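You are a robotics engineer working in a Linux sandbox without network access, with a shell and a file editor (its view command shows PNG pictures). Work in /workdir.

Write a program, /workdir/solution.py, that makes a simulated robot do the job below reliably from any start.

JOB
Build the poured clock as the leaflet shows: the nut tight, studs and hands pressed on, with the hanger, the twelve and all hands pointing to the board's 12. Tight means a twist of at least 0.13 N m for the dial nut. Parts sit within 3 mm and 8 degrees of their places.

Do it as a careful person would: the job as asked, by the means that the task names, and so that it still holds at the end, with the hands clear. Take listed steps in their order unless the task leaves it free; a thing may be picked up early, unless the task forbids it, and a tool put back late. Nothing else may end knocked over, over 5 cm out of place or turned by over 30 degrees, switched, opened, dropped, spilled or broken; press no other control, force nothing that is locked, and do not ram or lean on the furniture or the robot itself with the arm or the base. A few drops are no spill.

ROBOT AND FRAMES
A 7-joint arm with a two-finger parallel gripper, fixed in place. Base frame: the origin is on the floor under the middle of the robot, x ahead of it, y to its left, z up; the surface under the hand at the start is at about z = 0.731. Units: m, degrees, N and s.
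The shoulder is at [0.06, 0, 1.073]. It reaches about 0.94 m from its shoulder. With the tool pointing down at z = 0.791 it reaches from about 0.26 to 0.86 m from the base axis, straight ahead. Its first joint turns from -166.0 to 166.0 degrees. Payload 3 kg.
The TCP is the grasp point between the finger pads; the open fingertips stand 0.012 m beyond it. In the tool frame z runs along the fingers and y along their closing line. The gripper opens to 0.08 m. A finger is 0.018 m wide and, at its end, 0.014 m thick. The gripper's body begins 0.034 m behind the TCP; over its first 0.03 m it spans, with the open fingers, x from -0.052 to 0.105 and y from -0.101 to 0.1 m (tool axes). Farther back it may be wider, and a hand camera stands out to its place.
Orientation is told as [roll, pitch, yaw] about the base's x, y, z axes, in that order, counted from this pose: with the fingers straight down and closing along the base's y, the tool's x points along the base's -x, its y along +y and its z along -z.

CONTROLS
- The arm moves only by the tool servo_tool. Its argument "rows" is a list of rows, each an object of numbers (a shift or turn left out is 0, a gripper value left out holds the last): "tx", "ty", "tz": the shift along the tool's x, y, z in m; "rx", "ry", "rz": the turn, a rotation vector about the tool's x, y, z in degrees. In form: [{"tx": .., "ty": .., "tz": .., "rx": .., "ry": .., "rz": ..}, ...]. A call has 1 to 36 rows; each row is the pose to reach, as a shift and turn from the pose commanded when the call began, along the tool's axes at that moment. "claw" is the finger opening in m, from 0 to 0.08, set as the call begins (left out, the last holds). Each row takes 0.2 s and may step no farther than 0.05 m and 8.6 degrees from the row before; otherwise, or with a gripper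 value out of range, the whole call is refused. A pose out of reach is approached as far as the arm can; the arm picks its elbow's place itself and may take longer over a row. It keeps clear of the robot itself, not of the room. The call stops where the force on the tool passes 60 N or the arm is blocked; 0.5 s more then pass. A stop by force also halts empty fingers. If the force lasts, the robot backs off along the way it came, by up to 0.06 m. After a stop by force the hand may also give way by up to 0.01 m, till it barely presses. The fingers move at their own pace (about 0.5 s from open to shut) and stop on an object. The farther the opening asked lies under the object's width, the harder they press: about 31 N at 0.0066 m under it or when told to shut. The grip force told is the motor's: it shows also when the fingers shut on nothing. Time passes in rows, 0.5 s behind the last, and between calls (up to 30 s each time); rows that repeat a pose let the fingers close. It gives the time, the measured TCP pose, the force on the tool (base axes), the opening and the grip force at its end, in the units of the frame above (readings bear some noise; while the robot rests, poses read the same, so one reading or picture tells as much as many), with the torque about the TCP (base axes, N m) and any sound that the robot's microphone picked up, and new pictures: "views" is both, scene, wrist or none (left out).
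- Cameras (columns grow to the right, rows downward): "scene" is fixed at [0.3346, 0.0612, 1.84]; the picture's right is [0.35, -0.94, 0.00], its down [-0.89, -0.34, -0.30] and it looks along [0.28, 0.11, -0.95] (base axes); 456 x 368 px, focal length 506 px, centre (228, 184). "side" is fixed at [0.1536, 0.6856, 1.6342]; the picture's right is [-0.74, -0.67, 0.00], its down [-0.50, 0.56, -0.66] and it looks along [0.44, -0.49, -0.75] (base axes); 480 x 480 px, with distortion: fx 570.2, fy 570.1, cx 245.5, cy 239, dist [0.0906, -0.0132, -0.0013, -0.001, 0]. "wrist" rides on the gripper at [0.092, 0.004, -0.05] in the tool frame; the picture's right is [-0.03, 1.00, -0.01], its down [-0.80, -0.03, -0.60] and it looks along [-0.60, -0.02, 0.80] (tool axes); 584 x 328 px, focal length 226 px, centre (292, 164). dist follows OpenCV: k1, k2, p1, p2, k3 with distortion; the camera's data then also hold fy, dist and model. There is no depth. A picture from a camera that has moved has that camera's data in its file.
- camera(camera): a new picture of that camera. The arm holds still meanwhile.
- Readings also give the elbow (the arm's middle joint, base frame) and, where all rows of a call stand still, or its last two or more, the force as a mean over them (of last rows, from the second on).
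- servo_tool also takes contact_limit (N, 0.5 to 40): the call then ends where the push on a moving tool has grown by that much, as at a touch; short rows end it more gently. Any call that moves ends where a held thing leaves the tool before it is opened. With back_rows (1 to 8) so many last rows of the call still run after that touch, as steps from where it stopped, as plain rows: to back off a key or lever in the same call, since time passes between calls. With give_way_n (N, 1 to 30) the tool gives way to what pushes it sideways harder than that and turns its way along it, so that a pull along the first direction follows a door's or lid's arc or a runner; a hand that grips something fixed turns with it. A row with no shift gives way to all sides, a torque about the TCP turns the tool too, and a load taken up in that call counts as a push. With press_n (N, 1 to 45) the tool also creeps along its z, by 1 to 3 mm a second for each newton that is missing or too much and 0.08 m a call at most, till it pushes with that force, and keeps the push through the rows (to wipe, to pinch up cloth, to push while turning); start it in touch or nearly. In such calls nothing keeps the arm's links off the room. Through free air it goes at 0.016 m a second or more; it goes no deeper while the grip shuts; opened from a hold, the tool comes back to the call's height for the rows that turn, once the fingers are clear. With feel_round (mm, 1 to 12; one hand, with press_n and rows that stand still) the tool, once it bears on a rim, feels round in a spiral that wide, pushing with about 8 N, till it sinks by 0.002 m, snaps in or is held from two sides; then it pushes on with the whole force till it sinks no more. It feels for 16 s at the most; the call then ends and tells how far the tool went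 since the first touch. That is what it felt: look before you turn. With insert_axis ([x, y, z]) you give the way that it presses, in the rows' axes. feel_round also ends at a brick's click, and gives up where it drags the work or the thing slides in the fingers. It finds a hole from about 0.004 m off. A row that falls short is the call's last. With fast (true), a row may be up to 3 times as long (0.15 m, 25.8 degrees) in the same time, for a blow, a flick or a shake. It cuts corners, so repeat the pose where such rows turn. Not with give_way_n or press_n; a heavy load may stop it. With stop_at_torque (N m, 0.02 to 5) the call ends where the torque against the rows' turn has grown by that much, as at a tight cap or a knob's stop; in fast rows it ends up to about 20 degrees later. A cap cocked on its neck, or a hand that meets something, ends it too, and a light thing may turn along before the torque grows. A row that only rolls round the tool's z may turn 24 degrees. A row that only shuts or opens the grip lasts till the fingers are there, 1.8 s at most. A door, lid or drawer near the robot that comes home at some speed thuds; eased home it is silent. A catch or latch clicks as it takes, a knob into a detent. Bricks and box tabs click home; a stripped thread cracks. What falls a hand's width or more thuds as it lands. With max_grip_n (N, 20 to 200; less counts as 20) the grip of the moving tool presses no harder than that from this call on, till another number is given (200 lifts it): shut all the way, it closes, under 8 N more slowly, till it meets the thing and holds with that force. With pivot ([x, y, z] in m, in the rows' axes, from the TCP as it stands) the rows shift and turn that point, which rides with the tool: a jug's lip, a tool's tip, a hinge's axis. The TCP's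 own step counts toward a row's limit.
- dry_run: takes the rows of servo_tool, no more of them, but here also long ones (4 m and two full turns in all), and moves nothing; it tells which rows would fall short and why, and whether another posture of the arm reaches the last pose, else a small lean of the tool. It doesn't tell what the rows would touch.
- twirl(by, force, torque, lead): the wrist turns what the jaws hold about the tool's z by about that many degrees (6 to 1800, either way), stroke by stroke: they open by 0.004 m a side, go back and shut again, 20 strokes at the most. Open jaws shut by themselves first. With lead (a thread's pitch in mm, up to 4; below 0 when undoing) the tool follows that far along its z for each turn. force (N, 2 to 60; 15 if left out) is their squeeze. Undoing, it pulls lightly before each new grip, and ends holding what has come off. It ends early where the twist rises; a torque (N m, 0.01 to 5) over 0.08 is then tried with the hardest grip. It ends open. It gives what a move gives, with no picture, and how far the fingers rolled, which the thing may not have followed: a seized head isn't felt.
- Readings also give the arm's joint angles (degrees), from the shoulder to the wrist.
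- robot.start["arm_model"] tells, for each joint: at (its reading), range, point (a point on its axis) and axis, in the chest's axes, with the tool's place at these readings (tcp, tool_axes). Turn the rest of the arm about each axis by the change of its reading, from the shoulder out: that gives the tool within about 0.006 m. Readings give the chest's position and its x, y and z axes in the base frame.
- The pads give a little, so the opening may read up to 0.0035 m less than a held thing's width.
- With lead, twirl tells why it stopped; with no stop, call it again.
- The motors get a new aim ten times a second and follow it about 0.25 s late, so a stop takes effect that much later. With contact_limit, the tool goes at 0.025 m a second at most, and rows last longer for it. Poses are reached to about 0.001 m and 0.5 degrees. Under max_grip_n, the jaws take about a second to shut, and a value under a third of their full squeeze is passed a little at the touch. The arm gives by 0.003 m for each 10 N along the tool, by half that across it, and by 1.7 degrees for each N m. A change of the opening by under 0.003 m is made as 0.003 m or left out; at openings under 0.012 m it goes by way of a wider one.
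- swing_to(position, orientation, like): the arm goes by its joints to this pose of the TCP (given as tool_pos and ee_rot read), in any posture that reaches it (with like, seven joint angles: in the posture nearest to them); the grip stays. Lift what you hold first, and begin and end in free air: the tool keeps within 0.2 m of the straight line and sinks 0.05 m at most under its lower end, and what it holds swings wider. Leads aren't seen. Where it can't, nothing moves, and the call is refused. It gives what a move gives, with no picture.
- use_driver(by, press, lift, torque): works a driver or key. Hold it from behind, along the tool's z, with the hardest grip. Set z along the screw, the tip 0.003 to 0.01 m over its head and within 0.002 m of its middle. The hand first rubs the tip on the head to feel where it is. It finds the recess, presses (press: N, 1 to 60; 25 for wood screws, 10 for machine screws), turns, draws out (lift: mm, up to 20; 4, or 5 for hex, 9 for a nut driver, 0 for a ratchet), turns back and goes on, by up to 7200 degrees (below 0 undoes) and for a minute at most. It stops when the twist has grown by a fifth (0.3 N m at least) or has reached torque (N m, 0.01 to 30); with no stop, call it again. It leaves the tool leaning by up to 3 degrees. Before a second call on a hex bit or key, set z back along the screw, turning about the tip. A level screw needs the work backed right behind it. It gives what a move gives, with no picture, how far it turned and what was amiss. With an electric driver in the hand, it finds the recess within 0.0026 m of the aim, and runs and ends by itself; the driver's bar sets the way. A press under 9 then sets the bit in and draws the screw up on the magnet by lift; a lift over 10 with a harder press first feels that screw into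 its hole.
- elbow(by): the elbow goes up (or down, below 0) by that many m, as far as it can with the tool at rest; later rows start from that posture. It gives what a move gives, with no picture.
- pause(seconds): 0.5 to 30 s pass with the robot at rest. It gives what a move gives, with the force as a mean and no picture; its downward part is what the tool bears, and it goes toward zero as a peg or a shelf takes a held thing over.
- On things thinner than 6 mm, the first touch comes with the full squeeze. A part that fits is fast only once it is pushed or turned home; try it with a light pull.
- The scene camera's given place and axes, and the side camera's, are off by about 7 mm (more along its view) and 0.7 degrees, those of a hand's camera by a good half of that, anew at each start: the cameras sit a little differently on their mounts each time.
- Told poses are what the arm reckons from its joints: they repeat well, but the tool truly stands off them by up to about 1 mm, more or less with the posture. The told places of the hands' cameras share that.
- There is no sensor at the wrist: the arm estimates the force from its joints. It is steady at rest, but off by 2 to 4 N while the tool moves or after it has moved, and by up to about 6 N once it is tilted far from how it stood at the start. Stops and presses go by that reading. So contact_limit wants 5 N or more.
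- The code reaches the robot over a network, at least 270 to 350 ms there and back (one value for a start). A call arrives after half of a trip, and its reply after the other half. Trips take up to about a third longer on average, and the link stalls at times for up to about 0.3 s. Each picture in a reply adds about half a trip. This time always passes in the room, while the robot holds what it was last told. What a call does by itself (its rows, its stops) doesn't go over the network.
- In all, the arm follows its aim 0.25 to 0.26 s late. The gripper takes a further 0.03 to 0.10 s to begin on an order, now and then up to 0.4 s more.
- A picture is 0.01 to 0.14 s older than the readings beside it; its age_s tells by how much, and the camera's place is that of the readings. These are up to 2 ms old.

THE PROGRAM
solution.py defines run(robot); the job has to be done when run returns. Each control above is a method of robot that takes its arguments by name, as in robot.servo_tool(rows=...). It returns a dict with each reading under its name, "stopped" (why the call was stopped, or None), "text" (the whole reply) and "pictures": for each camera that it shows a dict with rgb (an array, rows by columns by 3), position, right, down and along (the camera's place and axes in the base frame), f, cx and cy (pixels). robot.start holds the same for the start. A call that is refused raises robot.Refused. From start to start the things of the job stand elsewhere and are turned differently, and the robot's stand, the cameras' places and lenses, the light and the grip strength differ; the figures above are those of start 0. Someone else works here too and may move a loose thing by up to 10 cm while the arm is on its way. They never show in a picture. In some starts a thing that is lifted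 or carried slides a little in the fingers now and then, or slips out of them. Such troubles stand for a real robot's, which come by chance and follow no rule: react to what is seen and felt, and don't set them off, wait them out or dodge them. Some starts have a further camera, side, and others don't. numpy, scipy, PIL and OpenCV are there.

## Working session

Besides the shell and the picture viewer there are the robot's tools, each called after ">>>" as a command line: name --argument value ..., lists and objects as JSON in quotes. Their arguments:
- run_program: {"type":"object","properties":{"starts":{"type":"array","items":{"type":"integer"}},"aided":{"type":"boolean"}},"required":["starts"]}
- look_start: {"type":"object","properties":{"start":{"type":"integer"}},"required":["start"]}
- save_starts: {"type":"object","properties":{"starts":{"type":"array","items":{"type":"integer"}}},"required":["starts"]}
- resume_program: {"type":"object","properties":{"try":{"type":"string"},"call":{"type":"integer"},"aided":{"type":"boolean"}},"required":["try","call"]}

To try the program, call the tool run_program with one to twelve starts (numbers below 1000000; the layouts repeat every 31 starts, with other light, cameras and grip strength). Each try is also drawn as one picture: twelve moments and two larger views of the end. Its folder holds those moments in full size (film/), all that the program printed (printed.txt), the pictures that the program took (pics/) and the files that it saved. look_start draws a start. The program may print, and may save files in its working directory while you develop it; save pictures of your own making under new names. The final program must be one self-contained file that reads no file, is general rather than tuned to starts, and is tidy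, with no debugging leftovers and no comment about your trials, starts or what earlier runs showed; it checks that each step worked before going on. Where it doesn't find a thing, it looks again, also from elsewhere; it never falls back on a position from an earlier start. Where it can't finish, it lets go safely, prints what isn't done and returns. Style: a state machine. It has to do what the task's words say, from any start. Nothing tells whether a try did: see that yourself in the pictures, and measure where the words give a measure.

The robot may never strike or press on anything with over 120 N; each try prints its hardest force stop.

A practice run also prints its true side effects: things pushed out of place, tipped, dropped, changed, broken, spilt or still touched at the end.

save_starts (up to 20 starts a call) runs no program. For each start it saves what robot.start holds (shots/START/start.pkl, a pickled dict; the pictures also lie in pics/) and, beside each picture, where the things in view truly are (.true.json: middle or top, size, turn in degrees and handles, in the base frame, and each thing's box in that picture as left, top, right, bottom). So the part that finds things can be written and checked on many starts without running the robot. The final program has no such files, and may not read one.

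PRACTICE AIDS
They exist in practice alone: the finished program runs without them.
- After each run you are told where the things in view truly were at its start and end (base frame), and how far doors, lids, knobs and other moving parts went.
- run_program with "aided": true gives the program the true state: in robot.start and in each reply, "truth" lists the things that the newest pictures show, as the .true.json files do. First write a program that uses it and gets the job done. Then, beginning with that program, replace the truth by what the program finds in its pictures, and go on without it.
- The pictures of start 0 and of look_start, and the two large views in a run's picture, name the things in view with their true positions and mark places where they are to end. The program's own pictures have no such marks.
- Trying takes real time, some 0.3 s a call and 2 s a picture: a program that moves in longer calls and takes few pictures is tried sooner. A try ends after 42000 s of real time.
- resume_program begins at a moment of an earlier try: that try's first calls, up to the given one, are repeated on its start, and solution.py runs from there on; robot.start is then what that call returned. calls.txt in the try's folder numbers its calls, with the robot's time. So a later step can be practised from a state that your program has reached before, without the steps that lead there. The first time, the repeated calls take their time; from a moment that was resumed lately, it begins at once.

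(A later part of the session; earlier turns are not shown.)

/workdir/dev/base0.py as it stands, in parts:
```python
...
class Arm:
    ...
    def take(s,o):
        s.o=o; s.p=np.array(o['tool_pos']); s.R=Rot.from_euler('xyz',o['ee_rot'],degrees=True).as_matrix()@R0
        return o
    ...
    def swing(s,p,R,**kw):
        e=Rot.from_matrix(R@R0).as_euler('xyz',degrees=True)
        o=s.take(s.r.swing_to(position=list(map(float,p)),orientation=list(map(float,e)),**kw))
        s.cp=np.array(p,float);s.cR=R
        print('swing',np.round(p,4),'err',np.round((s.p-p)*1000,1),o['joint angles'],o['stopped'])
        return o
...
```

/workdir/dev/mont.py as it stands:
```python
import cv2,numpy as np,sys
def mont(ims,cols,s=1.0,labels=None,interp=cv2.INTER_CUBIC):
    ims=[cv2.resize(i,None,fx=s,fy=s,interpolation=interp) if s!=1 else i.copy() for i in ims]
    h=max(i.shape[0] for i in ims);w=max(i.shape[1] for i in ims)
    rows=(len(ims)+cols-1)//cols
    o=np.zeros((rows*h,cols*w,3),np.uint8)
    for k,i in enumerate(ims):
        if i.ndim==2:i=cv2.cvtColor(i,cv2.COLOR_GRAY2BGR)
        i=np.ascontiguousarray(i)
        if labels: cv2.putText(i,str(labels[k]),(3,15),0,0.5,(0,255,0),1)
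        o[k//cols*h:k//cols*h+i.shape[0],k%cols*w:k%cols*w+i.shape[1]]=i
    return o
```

>>> run_program --starts '[5,18,9,3]' --aided true

```text
start 5: the program ran to its end; ended at 67 s after 28 calls; force stops 0; side effects: none; picture: runs/004_start5/film.png
truly, at the start (base frame, m): clock hanger middle [0.787, 0.11, 0.76], turned -79.0 degrees; rubber washer middle [0.68, 0.089, 0.758], turned -79.0 degrees; poured clock face middle [0.817, -0.32, 0.799], turned -71.0 degrees; brass washer middle [0.668, 0.148, 0.758], turned 96.0 degrees; dial nut middle [0.607, 0.073, 0.756], turned -68.0 degrees; hour stud middle [0.633, -0.266, 0.756], turned -115.0 degrees; hour stud middle [0.642, -0.312, 0.756], turned -69.0 degrees; hour stud middle [0.651, -0.358, 0.756], turned 145.0 degrees; hour stud middle [0.66, -0.404, 0.756], turned -127.0 degrees; hour hand middle [0.57, 0.185, 0.758], turned 88.0 degrees; minute hand middle [0.714, 0.217, 0.758], turned -79.0 degrees; second hand middle [0.634, 0.273, 0.76], turned -79.0 degrees; clock movement middle [0.731, -0.064, 0.818], turned -79.0 degrees
truly, at the end (base frame, m): clock hanger middle [0.787, 0.11, 0.76], turned -79.0 degrees; rubber washer middle [0.68, 0.089, 0.758], turned -79.0 degrees; poured clock face middle [0.817, -0.32, 0.799], turned -71.0 degrees; brass washer middle [0.668, 0.148, 0.758], turned 96.0 degrees; dial nut middle [0.607, 0.073, 0.756], turned -68.0 degrees; hour stud middle [0.633, -0.266, 0.756], turned -115.0 degrees; hour stud middle [0.642, -0.312, 0.756], turned -69.0 degrees; hour stud middle [0.651, -0.358, 0.756], turned 145.0 degrees; hour stud middle [0.66, -0.404, 0.756], turned -127.0 degrees; hour hand middle [0.57, 0.185, 0.758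], turned 88.0 degrees; minute hand middle [0.714, 0.217, 0.758], turned -79.0 degrees; second hand middle [0.634, 0.273, 0.76], turned -79.0 degrees; clock movement middle [0.731, -0.064, 0.818], turned -79.0 degrees; clock work board middle [0.711, -0.068, 0.768], turned -79.0 degrees; clock leaflet middle [0.982, -0.029, 0.858], turned -79.0 degrees
723] err [-0.1 -0.1 -0.3] [ 0.1   0.02 -0.01] F [0.5, -0.4, -0.9] open 0.08 0.0 None 
go [ 0.7212 -0.0196  0.8699] err [-0. -0.  1.] [-0.06 -0.2  -0.14] F [-0.8, -2.7, -3.3] open 0.08 0.1 None 
go [ 0.7337 -0.0661  0.8883] err [-0.5  0.1 -0.4] [ 0.03 -0.14  0.09] F [-0.8, -3.1, -0.6] open 0.08 0.1 None 
go [ 0.7594 -0.063   0.9304] err [-0.6  0.2 -0.3] [0.   0.   0.09] F [0.0, -0.6, -0.7] open 0.08 0.0 None 
go [ 0.7365 -0.0952  0.8906] err [-0.8 -0.1  0.2] [ 0.1   0.02 -0.11] F [-1.9, -2.6, -1.2] open 0.08 0.0 None 
go [ 0.6919 -0.0714  0.8875] err [0.1 0.3 0.3] [-0.07 -0.12 -0.14] F [-2.0, -2.5, 0.1] open 0.08 0.0 None 
go [ 0.7366 -0.068   0.8723] err [-1.1  0.1  0.1] [ 0.06  0.08 -0.01] F [-0.4, -0.1, -0.1] open 0.08 0.1 None 
go [ 0.7317 -0.0713  0.8723] err [-0.5 -0.2 -0.2] [ 0.14 -0.18  0.09] F [1.0, -1.2, -0.6] open 0.08 0.1 None 
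go [ 0.7391 -0.1079  0.8699] err [-0.8 -0.2  0.8] [-0.08 -0.11  0.06] F [1.2, -1.7, -0.7] open 0.08 0.0 None 
go [ 0.7377 -0.0622  0.8723] err [-0.1 -0.1  0.2] [-0.1  -0.02 -0.11] F [-1.2, -1.3, -0.6] open 0.08 0.2 None 
go [ 0.7839 -0.0529  0.8843] err [-0.  -0.1  0.5] [-0.21  0.16 -0.01] F [-0.6, -3.2, 0.8] open 0.08 0.1 None 
go [ 0.7839 -0.0529  0.8494] err [-1.  -0.1 -0.4] [-0.21  0.16 -0.11] F [0.4, -3.3, -0.2] open 0.08 0.1 None 
go [ 0.7986 -0.0499  0.8494] err [-0.3 -0.2  0.1] [-0.21  0.16 -0.01] F [-0.9, -1.6, 0.4] open 0.08 0.0 None 
go [ 0.7839 -0.0529  0.9042] err [-0.8 -0.3  0.1] [-0.2  -0.04 -0.11] F [0.3, -1.9, -1.3] open 0.08 0.1 None 
go [0.5637 0.0045 0.8843] err [-0.8  0.6 -0.2] [-0.18 -0.14 -0.11] F [-1.3, -2.3, 0.2] open 0.08 0.0 None 
go [ 0.5639 -0.0973  0.7945] err [-0.7  0.1  0.1] [-0.04  0.2  -0.01] F [0.3, -2.2, -1.1] open 0.08 0.1 None 
go [ 0.5639 -0.0973  0.7945] err [-0.7  0.2  0.2] [-0.04  0.2  -0.01] F [0.3, -2.1, -1.2] open 0.0501 0.0 None 
go [ 0.5639 -0.0973  0.7945] err [-0.7  0.2  0.2] [-0.04  0.2  -0.01] F [0.2, -2.1, -1.2] open 0.02 0.1 None 
go [ 0.5639 -0.0973  0.7945] err [-0.7  0.2  0.2] [-0.04  0.2  -0.01] F [0.3, -2.1, -1.1] open 0.0 25.8 None 
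go [ 0.5639 -0.0973  0.8843] err [-1.1 -0.2  0.1] [-0.22  0.06  0.09] F [0.1, -0.9, -0.2] open 0.0797 0.1 None 
go [0.7651 0.0655 0.8843] err [-0.1  0.   0.6] [-0.16  0.26 -0.11] F [0.5, -2.8, 0.2] open 0.0797 0.1 None 
go [0.7876 0.0802 0.7845] err [-0.6  0.2 -0.3] [ 0.03  0.14 -0.01] F [-0.5, -2.3, -0.6] open 0.0304 0.1 None 
go [0.7632 0.0753 0.9242] err [-1.2 -0.2 -0.2] [-0.1   0.17  0.09] F [0.5, -0.2, -0.3] open 0.0304 0.1 None

start 18: the program ran to its end; ended at 64 s after 28 calls; force stops 0; side effects: none; picture: runs/004_start18/film.png
truly, at the start (base frame, m): clock hanger middle [0.759, 0.009, 0.754], turned -89.0 degrees; rubber washer middle [0.659, 0.007, 0.752], turned -89.0 degrees; poured clock face middle [0.712, -0.387, 0.79], turned 105.0 degrees; brass washer middle [0.659, 0.062, 0.752], turned 84.0 degrees; dial nut middle [0.588, 0.006, 0.75], turned 86.0 degrees; hour stud middle [0.557, -0.309, 0.75], turned -129.0 degrees; hour stud middle [0.557, -0.352, 0.75], turned 117.0 degrees; hour stud middle [0.558, -0.395, 0.75], turned 163.0 degrees; hour stud middle [0.559, -0.439, 0.75], turned 116.0 degrees; hour hand middle [0.578, 0.115, 0.752], turned 82.0 degrees; minute hand middle [0.71, 0.121, 0.752], turned -68.0 degrees; second hand middle [0.647, 0.183, 0.753], turned -89.0 degrees; clock movement middle [0.679, -0.14, 0.807], turned -89.0 degrees; clock work board middle [0.661, -0.141, 0.761], turned -89.0 degrees
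truly, at the end (base frame, m): clock hanger middle [0.759, 0.009, 0.754], turned -89.0 degrees; rubber washer middle [0.659, 0.007, 0.752], turned -89.0 degrees; poured clock face middle [0.712, -0.387, 0.79], turned 105.0 degrees; brass washer middle [0.659, 0.062, 0.752], turned 84.0 degrees; dial nut middle [0.588, 0.006, 0.75], turned 86.0 degrees; hour stud middle [0.557, -0.309, 0.75], turned -129.0 degrees; hour stud middle [0.557, -0.352, 0.75], turned 117.0 degrees; hour stud middle [0.558, -0.395, 0.75], turned 163.0 degrees; hour stud middle [0.559, -0.439, 0.75], turned 116.0 degrees; hour hand middle [0.578, 0.115, 0.752], turned 82.0 degrees; minute hand middle [0.71, 0.121, 0.752], turned -68.0 degrees; second hand middle [0.647, 0.183, 0.753], turned -89.0 degrees; clock movement middle [0.679, -0.14, 0.807], turned -89.0 degrees; clock work board middle [0.661, -0.141, 0.761], turned -89.0 degrees; clock leaflet middle [0.92, -0.137, 0.854], turned -89.0 degrees
-0.1328  0.8624] err [-0.3  0.2 -0.5] [-0.1  -0.2  -0.34] F [-0.4, 1.0, 0.8] open 0.08 0.0 None 
go [ 0.6784 -0.0955  0.86  ] err [-0.6 -0.  -1. ] [ 0.2   0.1  -0.27] F [0.7, 0.5, 2.1] open 0.08 0.1 None 
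go [ 0.6823 -0.1435  0.8784] err [-0.5  0.1 -0.4] [-0.07  0.07 -0.14] F [-0.4, 0.3, 0.0] open 0.08 0.1 None 
go [ 0.7081 -0.1451  0.9205] err [-0.6 -0.7 -0.7] [ 0.19 -0.03  0.03] F [0.1, 1.0, 0.9] open 0.08 0.0 None 
go [ 0.6798 -0.1727  0.8808] err [-0.4 -0.4 -0.7] [ 0.1   0.   -0.14] F [0.7, 1.0, 0.2] open 0.08 0.1 None 
go [ 0.6402 -0.1412  0.8777] err [-0.  -0.7  0.2] [ 0.09  0.1  -0.  ] F [0.6, 0.7, 1.1] open 0.08 0.0 None 
go [ 0.6848 -0.1459  0.8624] err [-0.3 -0.8 -0.2] [-0.14 -0.    0.16] F [0.6, 0.6, 0.8] open 0.08 0.0 None 
go [ 0.6794 -0.1483  0.8624] err [-0.5 -0.5 -0.6] [ 0.   -0.2   0.16] F [0.6, 1.2, -0.3] open 0.08 0.0 None 
go [ 0.68   -0.1855  0.86  ] err [ 0.2 -0.8 -0.1] [ 0.1  -0.19 -0.  ] F [-0.3, 1.8, -0.5] open 0.08 0.3 None 
go [ 0.687  -0.1404  0.8624] err [-0.1 -0.2 -0.7] [ 0.2   0.   -0.14] F [-0.1, -0.7, -0.3] open 0.08 0.1 None 
go [ 0.73   -0.1396  0.869 ] err [-0.7 -1.1  0. ] [ 0.09  0.1  -0.19] F [-0.2, 0.2, 1.0] open 0.08 0.1 None 
go [ 0.73   -0.1396  0.8366] err [-0.2 -0.5 -0.7] [ 0.17  0.2  -0.14] F [0.0, 0.1, 2.5] open 0.08 0.0 None 
go [ 0.7439 -0.1393  0.8366] err [-0.5 -0.2 -0.7] [ 0.17  0.2  -0.04] F [1.2, 0.3, 0.1] open 0.08 0.0 None 
go [ 0.73   -0.1396  0.8875] err [-0.9 -0.2 -0.9] [ 0.1   0.3  -0.24] F [-0.8, 0.2, 0.0] open 0.08 0.2 None 
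go [ 0.539  -0.0506  0.869 ] err [-1.  -0.2 -0.3] [ 0.1   0.   -0.24] F [0.6, 0.8, 0.8] open 0.08 0.1 None 
go [ 0.5222 -0.1433  0.7858] err [-0.9 -0.2 -0.4] [ 0.09  0.   -0.07] F [0.3, 1.8, -0.3] open 0.08 0.0 None 
go [ 0.5222 -0.1433  0.7858] err [-0.9 -0.2 -0.4] [ 0.09  0.   -0.07] F [0.3, 1.9, -0.2] open 0.0499 0.0 None 
go [ 0.5222 -0.1433  0.7858] err [-0.9 -0.2 -0.4] [ 0.09  0.   -0.07] F [0.3, 1.9, -0.2] open 0.0198 0.0 None 
go [ 0.5222 -0.1433  0.7858] err [-0.9 -0.2 -0.4] [ 0.09  0.   -0.07] F [0.3, 1.9, -0.2] open 0.0 39.5 None 
go [ 0.5222 -0.1433  0.869 ] err [-0.2 -0.3 -0.3] [0.   0.   0.06] F [-0.1, 0.2, -0.2] open 0.0794 0.0 None 
go [ 0.7327 -0.0286  0.869 ] err [-0.1 -0.6 -0.2] [-0.19 -0.07 -0.34] F [0.1, -0.8, 0.0] open 0.0794 0.0 None 
go [ 0.7556 -0.019   0.7766] err [-0.2 -0.2 -0.9] [-0.06 -0.13 -0.14] F [-0.7, 0.2, 0.3] open 0.0294 0.3 None 
go [ 0.7325 -0.0194  0.9059] err [ 0.  -0.1  0.2] [-0.12 -0.26 -0.13] F [0.6, 0.9, -0.4] open 0.0294 0.1 None

start 9: the program ran to its end; ended at 70 s after 28 calls; force stops 0; side effects: none; picture: runs/004_start9/film.png
truly, at the start (base frame, m): clock hanger middle [0.791, -0.013, 0.773], turned -86.0 degrees; rubber washer middle [0.686, -0.02, 0.771], turned -86.0 degrees; poured clock face middle [0.762, -0.429, 0.81], turned -103.0 degrees; brass washer middle [0.682, 0.037, 0.771], turned -92.0 degrees; dial nut middle [0.616, -0.025, 0.769], turned 105.0 degrees; hour stud middle [0.597, -0.353, 0.769], turned 18.0 degrees; hour stud middle [0.6, -0.398, 0.769], turned 179.0 degrees; hour stud middle [0.602, -0.443, 0.769], turned 19.0 degrees; hour stud middle [0.605, -0.488, 0.769], turned 42.0 degrees; hour hand middle [0.596, 0.093, 0.771], turned 111.0 degrees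; minute hand middle [0.735, 0.098, 0.771], turned -86.0 degrees; second hand middle [0.665, 0.161, 0.773], turned -86.0 degrees
truly, at the end (base frame, m): clock hanger middle [0.791, -0.013, 0.773], turned -86.0 degrees; rubber washer middle [0.686, -0.02, 0.771], turned -86.0 degrees; poured clock face middle [0.762, -0.429, 0.81], turned -103.0 degrees; brass washer middle [0.682, 0.037, 0.771], turned -92.0 degrees; dial nut middle [0.616, -0.025, 0.769], turned 105.0 degrees; hour stud middle [0.597, -0.353, 0.769], turned 18.0 degrees; hour stud middle [0.6, -0.398, 0.769], turned 179.0 degrees; hour stud middle [0.602, -0.443, 0.769], turned 19.0 degrees; hour stud middle [0.605, -0.488, 0.769], turned 42.0 degrees; hour hand middle [0.596, 0.093, 0.771], turned 111.0 degrees; minute hand middle [0.735, 0.098, 0.771], turned -86.0 degrees; second hand middle [0.665, 0.161, 0.773], turned -86.0 degrees; clock movement middle [0.715, -0.172, 0.828], turned -86.0 degrees; clock work board middle [0.696, -0.173, 0.781], turned -86.0 degrees; clock leaflet middle [0.955, -0.157, 0.872], turned -86.0 degrees
o [ 0.7142 -0.1643  0.8833] err [-0.6 -0.  -0.4] [-0.21  0.09 -0.24] F [1.0, 0.3, -1.3] open 0.08 0.0 None 
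go [ 0.7117 -0.1271  0.8809] err [-0.3  0.2  0.4] [ 0.21 -0.08 -0.11] F [0.5, -1.9, -1.4] open 0.08 0.0 None 
go [ 0.718  -0.1748  0.8993] err [-0.4 -0.1 -0.4] [0.28 0.02 0.06] F [-0.7, -0.4, -1.3] open 0.08 0.1 None 
go [ 0.7439 -0.1751  0.9415] err [-0.8 -0.2 -0.3] [ 0.19 -0.12 -0.28] F [2.0, -0.4, -2.1] open 0.08 0.0 None 
go [ 0.717  -0.2041  0.9017] err [-0.4 -0.5 -0.5] [0.1  0.01 0.06] F [0.9, -1.3, -2.4] open 0.08 0.1 None 
go [ 0.6758 -0.1747  0.8986] err [-0.2 -0.1 -0.3] [-0.08 -0.21 -0.08] F [0.9, -1.7, -2.5] open 0.08 0.0 None 
go [ 0.7206 -0.1771  0.8833] err [-0.7  0.1  0.1] [-0.16  0.27 -0.04] F [-0.1, -0.7, -1.3] open 0.08 0.2 None 
go [ 0.7153 -0.1797  0.8833] err [-0.1 -0.4 -0.3] [0.1  0.01 0.06] F [-0.5, -1.6, 0.5] open 0.08 0.0 None 
go [ 0.7179 -0.217   0.8809] err [-0.7  0.2  0.3] [0.09 0.19 0.12] F [1.3, -1.3, -2.1] open 0.08 0.1 None 
go [ 0.7225 -0.1715  0.8833] err [-0.6  0.6 -0.4] [ 0.01 -0.1  -0.04] F [-0.4, -0.4, -0.9] open 0.08 0.0 None 
go [ 0.7675 -0.1684  0.8926] err [-0.2  0.1 -1.1] [0.25 0.22 0.1 ] F [0.3, -1.5, -1.3] open 0.08 0.1 None 
go [ 0.7675 -0.1684  0.859 ] err [-0.3  0.3 -0.8] [ 0.09 -0.09  0.11] F [-0.4, -0.1, -2.1] open 0.08 0.0 None 
go [ 0.7818 -0.1674  0.859 ] err [-0.3 -0.  -0.6] [ 0.09 -0.09  0.11] F [-0.1, -0.2, -0.3] open 0.08 0.0 None 
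go [ 0.7675 -0.1684  0.9118] err [-0.1 -0.  -0.3] [-0.22  0.29 -0.04] F [0.0, -0.7, -3.7] open 0.08 0.1 None 
go [ 0.5645 -0.0861  0.8926] err [-0.4 -0.3 -0.4] [-0.11  0.19 -0.04] F [1.4, 0.2, -2.1] open 0.08 0.0 None 
go [ 0.5519 -0.1833  0.8061] err [-0.4  0.8  0.1] [0.28 0.02 0.15] F [1.5, 1.2, -2.5] open 0.08 0.1 None 
go [ 0.5519 -0.1833  0.8061] err [-0.6  0.7 -0. ] [0.28 0.02 0.15] F [1.4, 1.1, -2.5] open 0.05 0.2 None 
go [ 0.5519 -0.1833  0.8061] err [-0.6  0.7 -0. ] [0.28 0.02 0.15] F [1.5, 1.2, -2.4] open 0.02 0.0 None 
go [ 0.5519 -0.1833  0.8061] err [-0.6  0.7 -0. ] [0.28 0.02 0.15] F [1.4, 1.0, -2.4] open 0.0 35.8 None 
go [ 0.5519 -0.1833  0.8926] err [-0.4  0.7 -1. ] [0.   0.   0.16] F [1.6, -0.1, -3.4] open 0.0796 0.0 None 
go [ 0.7643 -0.0531  0.8926] err [ 0.1 -0.1  0. ] [ 0.06  0.36 -0.24] F [1.4, -0.5, -0.9] open 0.0796 0.0 None 
go [ 0.7876 -0.0419  0.7965] err [-0.3 -0.3 -0. ] [0.18 0.08 0.06] F [0.1, -0.6, -1.6] open 0.0296 0.0 None 
go [ 0.7637 -0.0435  0.931 ] err [-0.8 -0.1 -0.4] [0.27 0.12 0.06] F [0.4, -0.4, -0.8] open 0.0296 0.1 None

start 3: the program ran to its end; ended at 67 s after 28 calls; force stops 0; side effects: none; picture: runs/004_start3/film.png
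truly, at the start (base frame, m): clock hanger middle [0.788, 0.085, 0.757], turned -79.0 degrees; rubber washer middle [0.685, 0.065, 0.756], turned -79.0 degrees; poured clock face middle [0.815, -0.333, 0.795], turned 96.0 degrees; brass washer middle [0.676, 0.121, 0.755], turned -107.0 degrees; dial nut middle [0.615, 0.052, 0.754], turned -90.0 degrees; hour stud middle [0.64, -0.276, 0.753], turned -173.0 degrees; hour stud middle [0.648, -0.32, 0.753], turned 51.0 degrees; hour stud middle [0.657, -0.364, 0.753], turned -103.0 degrees; hour stud middle [0.666, -0.408, 0.753], turned -113.0 degrees; hour hand middle [0.578, 0.162, 0.755], turned 122.0 degrees; minute hand middle [0.718, 0.188, 0.755], turned -79.0 degrees; second hand middle [0.641, 0.241, 0.757], turned -79.0 degrees
truly, at the end (base frame, m): clock hanger middle [0.788, 0.085, 0.757], turned -79.0 degrees; rubber washer middle [0.685, 0.065, 0.756], turned -79.0 degrees; poured clock face middle [0.815, -0.333, 0.795], turned 96.0 degrees; brass washer middle [0.676, 0.121, 0.755], turned -107.0 degrees; dial nut middle [0.615, 0.052, 0.754], turned -90.0 degrees; hour stud middle [0.64, -0.276, 0.753], turned -173.0 degrees; hour stud middle [0.648, -0.32, 0.753], turned 51.0 degrees; hour stud middle [0.657, -0.364, 0.753], turned -103.0 degrees; hour stud middle [0.666, -0.408, 0.753], turned -113.0 degrees; hour hand middle [0.578, 0.162, 0.755], turned 122.0 degrees; minute hand middle [0.718, 0.188, 0.755], turned -79.0 degrees; second hand middle [0.641, 0.241, 0.757], turned -79.0 degrees; clock movement middle [0.734, -0.082, 0.813], turned -79.0 degrees; clock work board middle [0.715, -0.086, 0.765], turned -79.0 degrees; clock leaflet middle [0.97, -0.036, 0.856], turned -79.0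 degrees
4   0.8682] err [ 0.1 -0.1 -0.4] [-0.02  0.1   0.2 ] F [-0.4, 0.1, 1.7] open 0.0799 0.1 None 
go [ 0.7242 -0.0374  0.8658] err [-0.4  0.2  0.4] [ 0.23 -0.15 -0.03] F [0.6, -1.3, 0.5] open 0.0799 0.1 None 
go [ 0.7367 -0.084   0.8841] err [-0.8 -0.1 -0.3] [ 0.17 -0.11 -0.1 ] F [0.8, 0.2, 0.9] open 0.0799 0.1 None 
go [ 0.7624 -0.0809  0.9263] err [-0.5  0.1 -0. ] [ 0.2   0.   -0.03] F [0.2, -1.8, 1.2] open 0.0799 0.0 None 
go [ 0.7395 -0.1131  0.8865] err [-0.5 -0.2  0.1] [ 0.22 -0.05  0.08] F [-0.1, 1.6, 3.0] open 0.0799 0.1 None 
go [ 0.6949 -0.0893  0.8834] err [-0.8 -0.2  0.3] [-0.03 -0.31  0.07] F [0.2, -2.5, 0.3] open 0.0799 0.1 None 
go [ 0.7396 -0.0859  0.8682] err [-0.4  0.2 -0.6] [-0.03  0.14 -0.1 ] F [-0.3, 0.1, 1.7] open 0.0799 0.1 None 
go [ 0.7346 -0.0892  0.8682] err [-0.2 -0.  -0.3] [ 0.12 -0.08  0.1 ] F [0.1, 0.8, 0.3] open 0.0799 0.0 None 
go [ 0.742  -0.1257  0.8658] err [-0.3 -0.5  0.2] [0.1  0.02 0.  ] F [-0.6, -0.4, 1.7] open 0.0799 0.1 None 
go [ 0.7407 -0.0801  0.8682] err [-0.2 -0.5 -0.3] [-0.12  0.08  0.2 ] F [0.2, -0.5, 0.3] open 0.0799 0.0 None 
go [ 0.7847 -0.0712  0.8772] err [ 0.3 -0.7  0.2] [-0.02  0.1   0.2 ] F [-1.2, -1.2, 0.1] open 0.0799 0.0 None 
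go [ 0.7847 -0.0712  0.8437] err [-0.6 -0.2 -0.5] [0.05 0.21 0.25] F [-0.6, -2.1, 0.7] open 0.0799 0.1 None 
go [ 0.7988 -0.0684  0.8437] err [-0.3 -0.6 -0.4] [0.05 0.21 0.25] F [-1.6, -1.7, 1.1] open 0.0799 0.1 None 
go [ 0.7847 -0.0712  0.8964] err [-0.5  0.1 -0.5] [-0.1  -0.02  0.  ] F [0.0, -0.3, 1.1] open 0.0799 0.1 None 
go [ 0.5734 -0.0161  0.8772] err [-0.5  0.   0.1] [-0.04 -0.31  0.  ] F [1.3, 0.1, 1.0] open 0.0799 0.1 None 
go [ 0.5735 -0.1138  0.791 ] err [-0.9  0.4 -0.9] [0.16 0.14 0.14] F [0.1, 0.5, 0.7] open 0.0799 0.0 None 
go [ 0.5735 -0.1138  0.791 ] err [-0.9  0.4 -0.9] [0.16 0.14 0.14] F [0.1, 0.5, 0.7] open 0.05 0.1 None 
go [ 0.5735 -0.1138  0.791 ] err [-0.8  0.4 -0.9] [0.16 0.14 0.14] F [0.1, 0.6, 0.8] open 0.0202 0.1 None 
go [ 0.5735 -0.1138  0.791 ] err [-0.9  0.4 -0.9] [0.16 0.14 0.14] F [0.2, 0.5, 0.8] open 0.0 50.9 None 
go [ 0.5735 -0.1138  0.8772] err [-0.8 -0.2 -0.6] [-0.2  -0.04 -0.1 ] F [-1.2, 0.9, -0.2] open 0.0799 0.1 None 
go [0.7667 0.0424 0.8772] err [-0.7 -0.3  0.1] [ 0.17  0.1  -0.3 ] F [-0.6, -1.0, 0.8] open 0.0799 0.0 None 
go [0.7883 0.0565 0.7815] err [-1.  -0.1 -0.8] [ 0.15  0.33 -0.1 ] F [0.5, 0.5, 1.8] open 0.0299 0.0 None 
go [0.7648 0.0518 0.9155] err [-1.2 -0.7 -0.8] [ 0.07  0.27 -0.1 ] F [0.9, -0.2, 0.9] open 0.0299 0.1 None
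```

```bash
cd /workdir; python3 -c "
import sys;sys.path.insert(0,'dev')
from mont import *
import pickle
L=pickle.load(open('runs/004_start9/log.pkl','rb'))
I=[o['pictures']['wrist']['rgb'][:,:,::-1] for o in L]
print(len(I))
cv2.imwrite('v/a.png',mont(I[:15],3,1,list(range(15))))
cv2.imwrite('v/b.png',mont([I[15][::-1,::-1][0:200,192:392],I[16][::-1,::-1][0:200,192:392],I[19][::-1,::-1][0:200,192:392],I[20][::-1,::-1][0:200,192:392],I[21][::-1,::-1][60:260,192:392],I[18][::-1,::-1][0:200,192:392]],3,3.3))
"
```

```text
22
```

View /workdir/v/a.png

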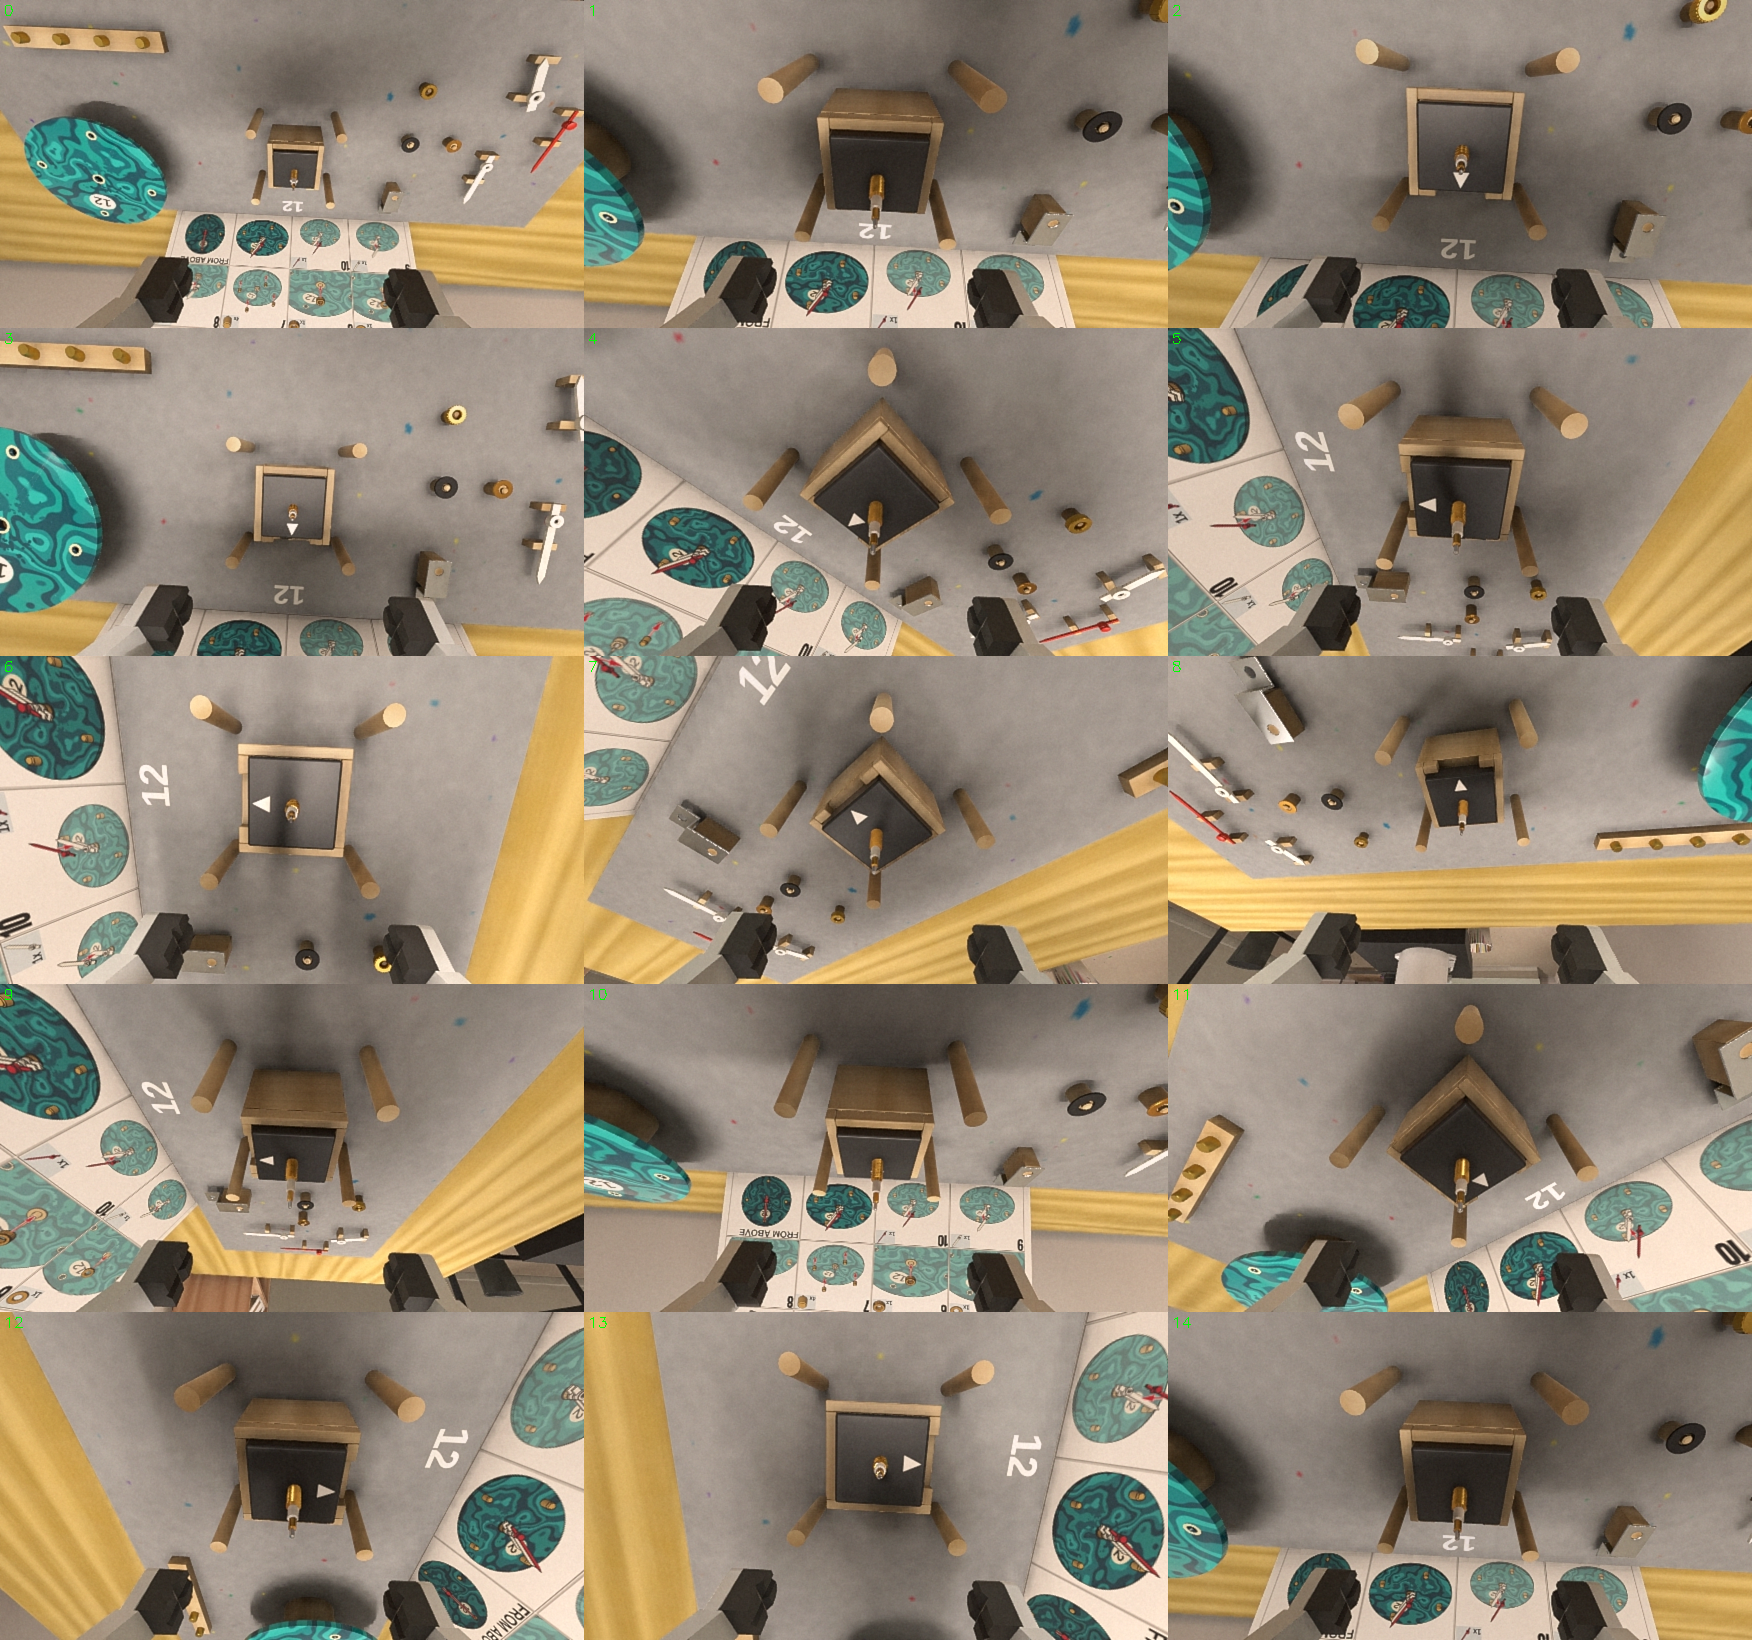

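View /workdir/v/b.png

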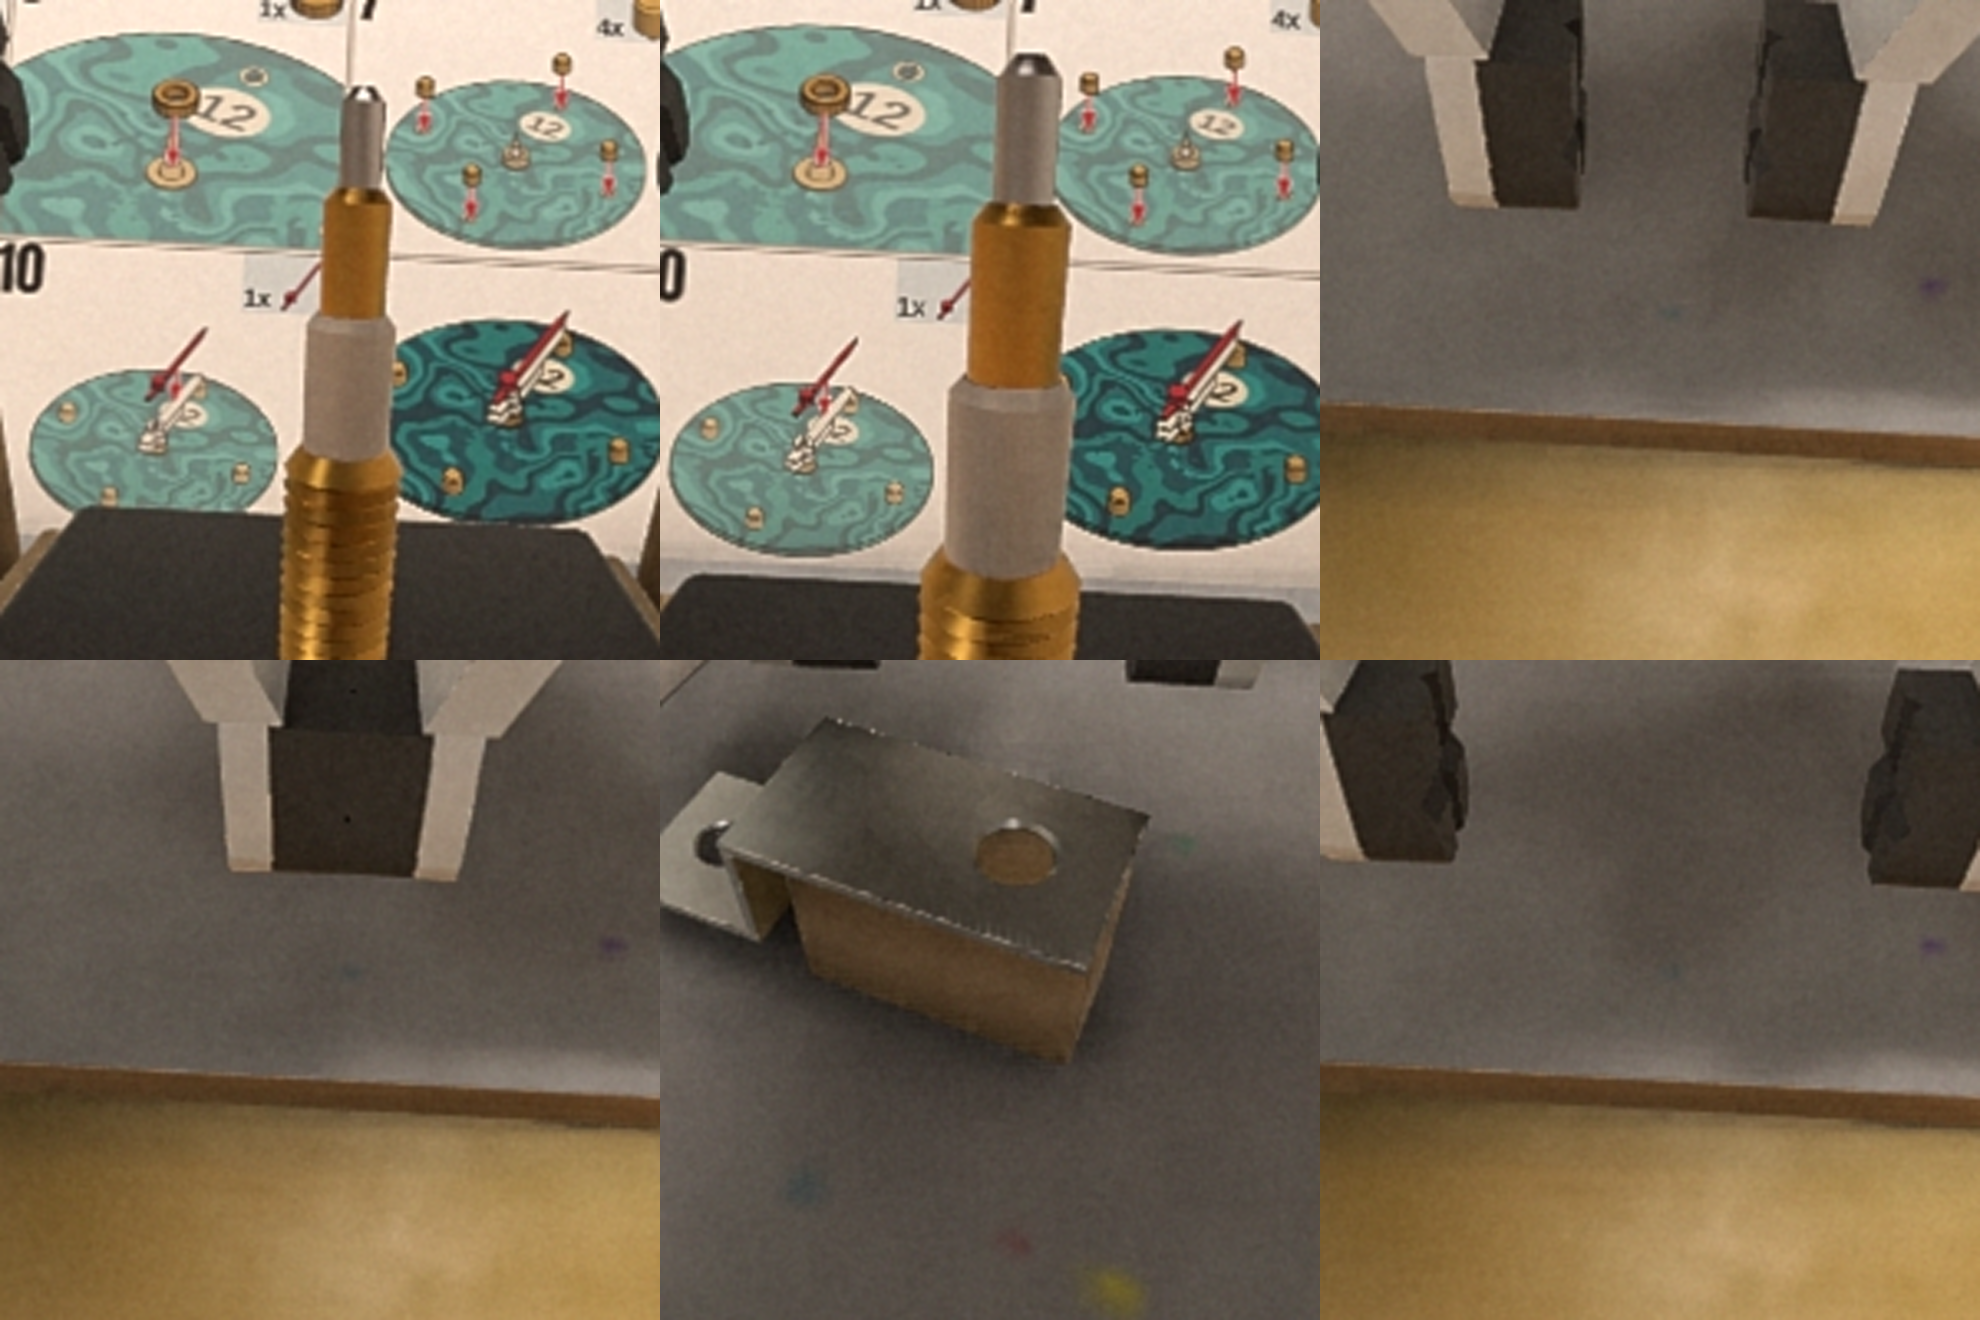

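```bash
cd /workdir; cat > dev/geo.py <<'E'
import numpy as np, cv2, pickle, sys
from scipy.spatial.transform import Rotation as Rot
from scipy.optimize import least_squares
from mont import mont
R0=np.diag([-1.,1,-1])
def rz(a):
    c,s=np.cos(np.radians(a)),np.sin(np.radians(a)); return np.array([[c,-s,0],[s,c,0],[0,0,1.]])
class V:
    def __init__(s,o,c='wrist'):
        p=o['pictures'][c]; s.rgb=p['rgb']; s.p0=np.array(p['position'])*1000
        A=np.c_[p['right'],p['down'],p['along']]; s.A0=Rot.from_matrix(A).as_matrix()
        s.f0=s.f=p['f']; s.c=np.array([p['cx'],p['cy']])-0.5; s.p=s.p0; s.A=s.A0; s.k=0
        s.tp=np.array(o['tool_pos'])*1000; s.tR=Rot.from_euler('xyz',o['ee_rot'],degrees=True).as_matrix()@R0
        s.open=o['opening']*1000
        x=cv2.GaussianBlur(s.rgb.astype(np.float32),(0,0),0.7); m=x.mean(2,keepdims=True); s.img=m+(x-m)*2
    def mount(s,m):
        s.p=s.p0+s.A0@m[:3]; s.A=s.A0@Rot.from_rotvec(np.radians(m[3:6])).as_matrix()
        if len(m)>6: s.f=s.f0*(1+m[6]/100); s.k=m[7]/100
    def proj(s,P):
        q=(P-s.p)@s.A; u=q[...,:2]/np.maximum(q[...,2:],1); u=u*(1+s.k*(u**2).sum(-1,keepdims=True)); return u*s.f+s.c
    def ray(s,px): return s.A@np.r_[(np.array(px)-s.c)/s.f,1]
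def seg(a,b,n,m=0.08):
    a=np.array(a,float);b=np.array(b,float);t=np.linspace(m,1-m,n)[:,None]
    return np.c_[a+(b-a)*t,np.tile((b-a)/np.linalg.norm(b-a),(n,1))]
def circ(c,r,n,a0=0,a1=360):
    t=np.radians(a0+(a1-a0)*(np.arange(n)+.5)/n);z=0*t
    return np.c_[np.array(c)+r*np.c_[np.cos(t),np.sin(t),z],-np.sin(t),np.cos(t),z]
def sides(c,r,z0,z1,eye,n):
    d=np.array(eye[:2])-c[:2];D=np.linalg.norm(d);a=np.arctan2(d[1],d[0]);b=np.arccos(min(r/D,1))
    return np.vstack([seg([c[0]+r*np.cos(a+k*b),c[1]+r*np.sin(a+k*b),z0],[c[0]+r*np.cos(a+k*b),c[1]+r*np.sin(a+k*b),z1],n) for k in(1,-1)])
def poly(pts,z,n): return np.vstack([seg([*pts[i],z],[*pts[(i+1)%len(pts)],z],n) for i in range(len(pts))])
def xf(E,R,o,s=1): return np.c_[E[:,:3]*s@R.T+o,E[:,3:6]@R.T]
def edges(v,E,reach):
    p=v.proj(E[:,:3]);t=v.proj(E[:,:3]+0.05*E[:,3:6])-p;t/=np.linalg.norm(t,axis=1,keepdims=True)+1e-9;n=np.c_[-t[:,1],t[:,0]]
    d=np.arange(-reach-1,reach+1.01,0.5)
    prof=0
    for k in(-1,0,1):
        g=(p[:,None]+n[:,None]*d[None,:,None]+k*t[:,None]).astype(np.float32).clip(-50,5000)
        prof=prof+cv2.remap(v.img,g[...,0],g[...,1],cv2.INTER_CUBIC,borderMode=cv2.BORDER_REPLICATE)/3
    g=np.linalg.norm(prof[:,2:]-prof[:,:-2],axis=2);d=d[1:-1]
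    pk=(g[:,1:-1]>=g[:,2:])&(g[:,1:-1]>=g[:,:-2])
    sc=g[:,1:-1]*pk*np.exp(-0.5*(d[1:-1]/reach)**2);j=sc.argmax(1)+1;i=np.arange(len(p))
    a,b,c=g[i,j-1],g[i,j],g[i,j+1];off=d[j]+0.5*np.clip(0.5*(a-c)/np.minimum(a-2*b+c,-1e-6),-.5,.5)
    h,w=v.img.shape[:2]
    wt=(sc.max(1)>4)*np.minimum(b/15,1)*(p[:,0]>3)*(p[:,1]>3)*(p[:,0]<w-4)*(p[:,1]<h-4)
    return p+n*off[:,None],n,wt
def fit(model,x0,reaches,prior=None,free=None):
    """model(x)-> list of (view,E) ; sets mounts"""
    x=np.array(x0,float);free=np.arange(len(x)) if free is None else np.array(free)
    for r in reaches:
        obs=[edges(v,E,r) for v,E in model(x)]
        def res(y):
            z=x.copy();z[free]=y
            out=[((v.proj(E[:,:3])-q)*n).sum(1)*w for (v,E),(q,n,w) in zip(model(z),obs)]
            if prior is not None: out.append((z-x0)/prior*0.1)
            return np.concatenate(out)
        s=least_squares(res,x[free],loss='cauchy',f_scale=max(0.3,r/5),max_nfev=12,x_scale='jac');x[free]=s.x
    return x,s.fun
def draw(v,E,s=3,box=None):
    im=cv2.resize(np.ascontiguousarray(v.rgb[:,:,::-1]),None,fx=s,fy=s,interpolation=cv2.INTER_CUBIC)
    P=(v.proj(E[:,:3])+.5)*s-.5
    for p in P.clip(-1e4,1e4): cv2.circle(im,(int(round(p[0])),int(round(p[1]))),1,(0,255,0),-1)
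    if box:
        c=np.median(P,0).astype(int); x0=int(np.clip(c[0]-box*s//2,0,im.shape[1]-box*s));y0=int(np.clip(c[1]-box*s//2,0,im.shape[0]-box*s)); im=im[y0:y0+box*s,x0:x0+box*s]
    return im
E
cat > dev/fit1.py <<'E'
from geo import *
def nest(g,eye):
    pu,rp,no,nz,mh,mz,bz,t0,t1,tw,mx,my,myaw=g
    E=[]
    for a in(1,-1):
        for b in(1,-1):
            c=np.array([a*pu,b*pu,86.4]);E+=[circ(c,rp,16),sides(c,rp,45,86,eye,5)]
    E.append(poly([(no,no),(no,-no),(-no,-no),(-no,no)],nz,10)[:30])
    M=np.vstack([poly([(mh,mh),(mh,-mh),(-mh,-mh),(-mh,mh)],mz,10),poly([(0,t1),(tw,t0),(-tw,t0)],mz,5)])
    E.append(xf(M,rz(myaw),np.array([mx,my,0])))
    return np.vstack(E)
if __name__=='__main__':
  for st in (9,):
    L=pickle.load(open(f'../runs/004_start{st}/log.pkl','rb'));o,ang,s=pickle.load(open(f'../runs/004_start{st}/board.pkl','rb'))
    Vs=[V(l) for l in L]
    for v in Vs[:6]: print(np.round(v.tR.T@(v.p0-v.tp),2),np.round(Rot.from_matrix(v.tR.T@v.A0).as_rotvec(degrees=True),2))
    g=[52,6,34.5,78,28,82,6,14,24,5,0,0,0]
    R=rz(ang);o=o*1000
    cv2.imwrite('../v/a.png',mont([draw(v,xf(nest(g,R.T@(v.p-o)/s),R,o,s),2,280) for v in [Vs[1],Vs[6],Vs[13]]],3))
E
cd dev; python3 fit1.py
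```

```text
[ 89.02   2.03 -46.7 ] [-24.43 -27.16  85.25]
[ 89.01   1.74 -46.65] [-24.43 -27.05  85.23]
[ 89.32   1.58 -46.5 ] [-24.52 -27.12  85.27]
[ 89.5    1.98 -46.76] [-24.48 -27.15  85.28]
[ 89.25   1.91 -46.61] [-24.46 -27.1   85.27]
[ 89.14   1.83 -46.79] [-24.39 -27.05  85.24]
```

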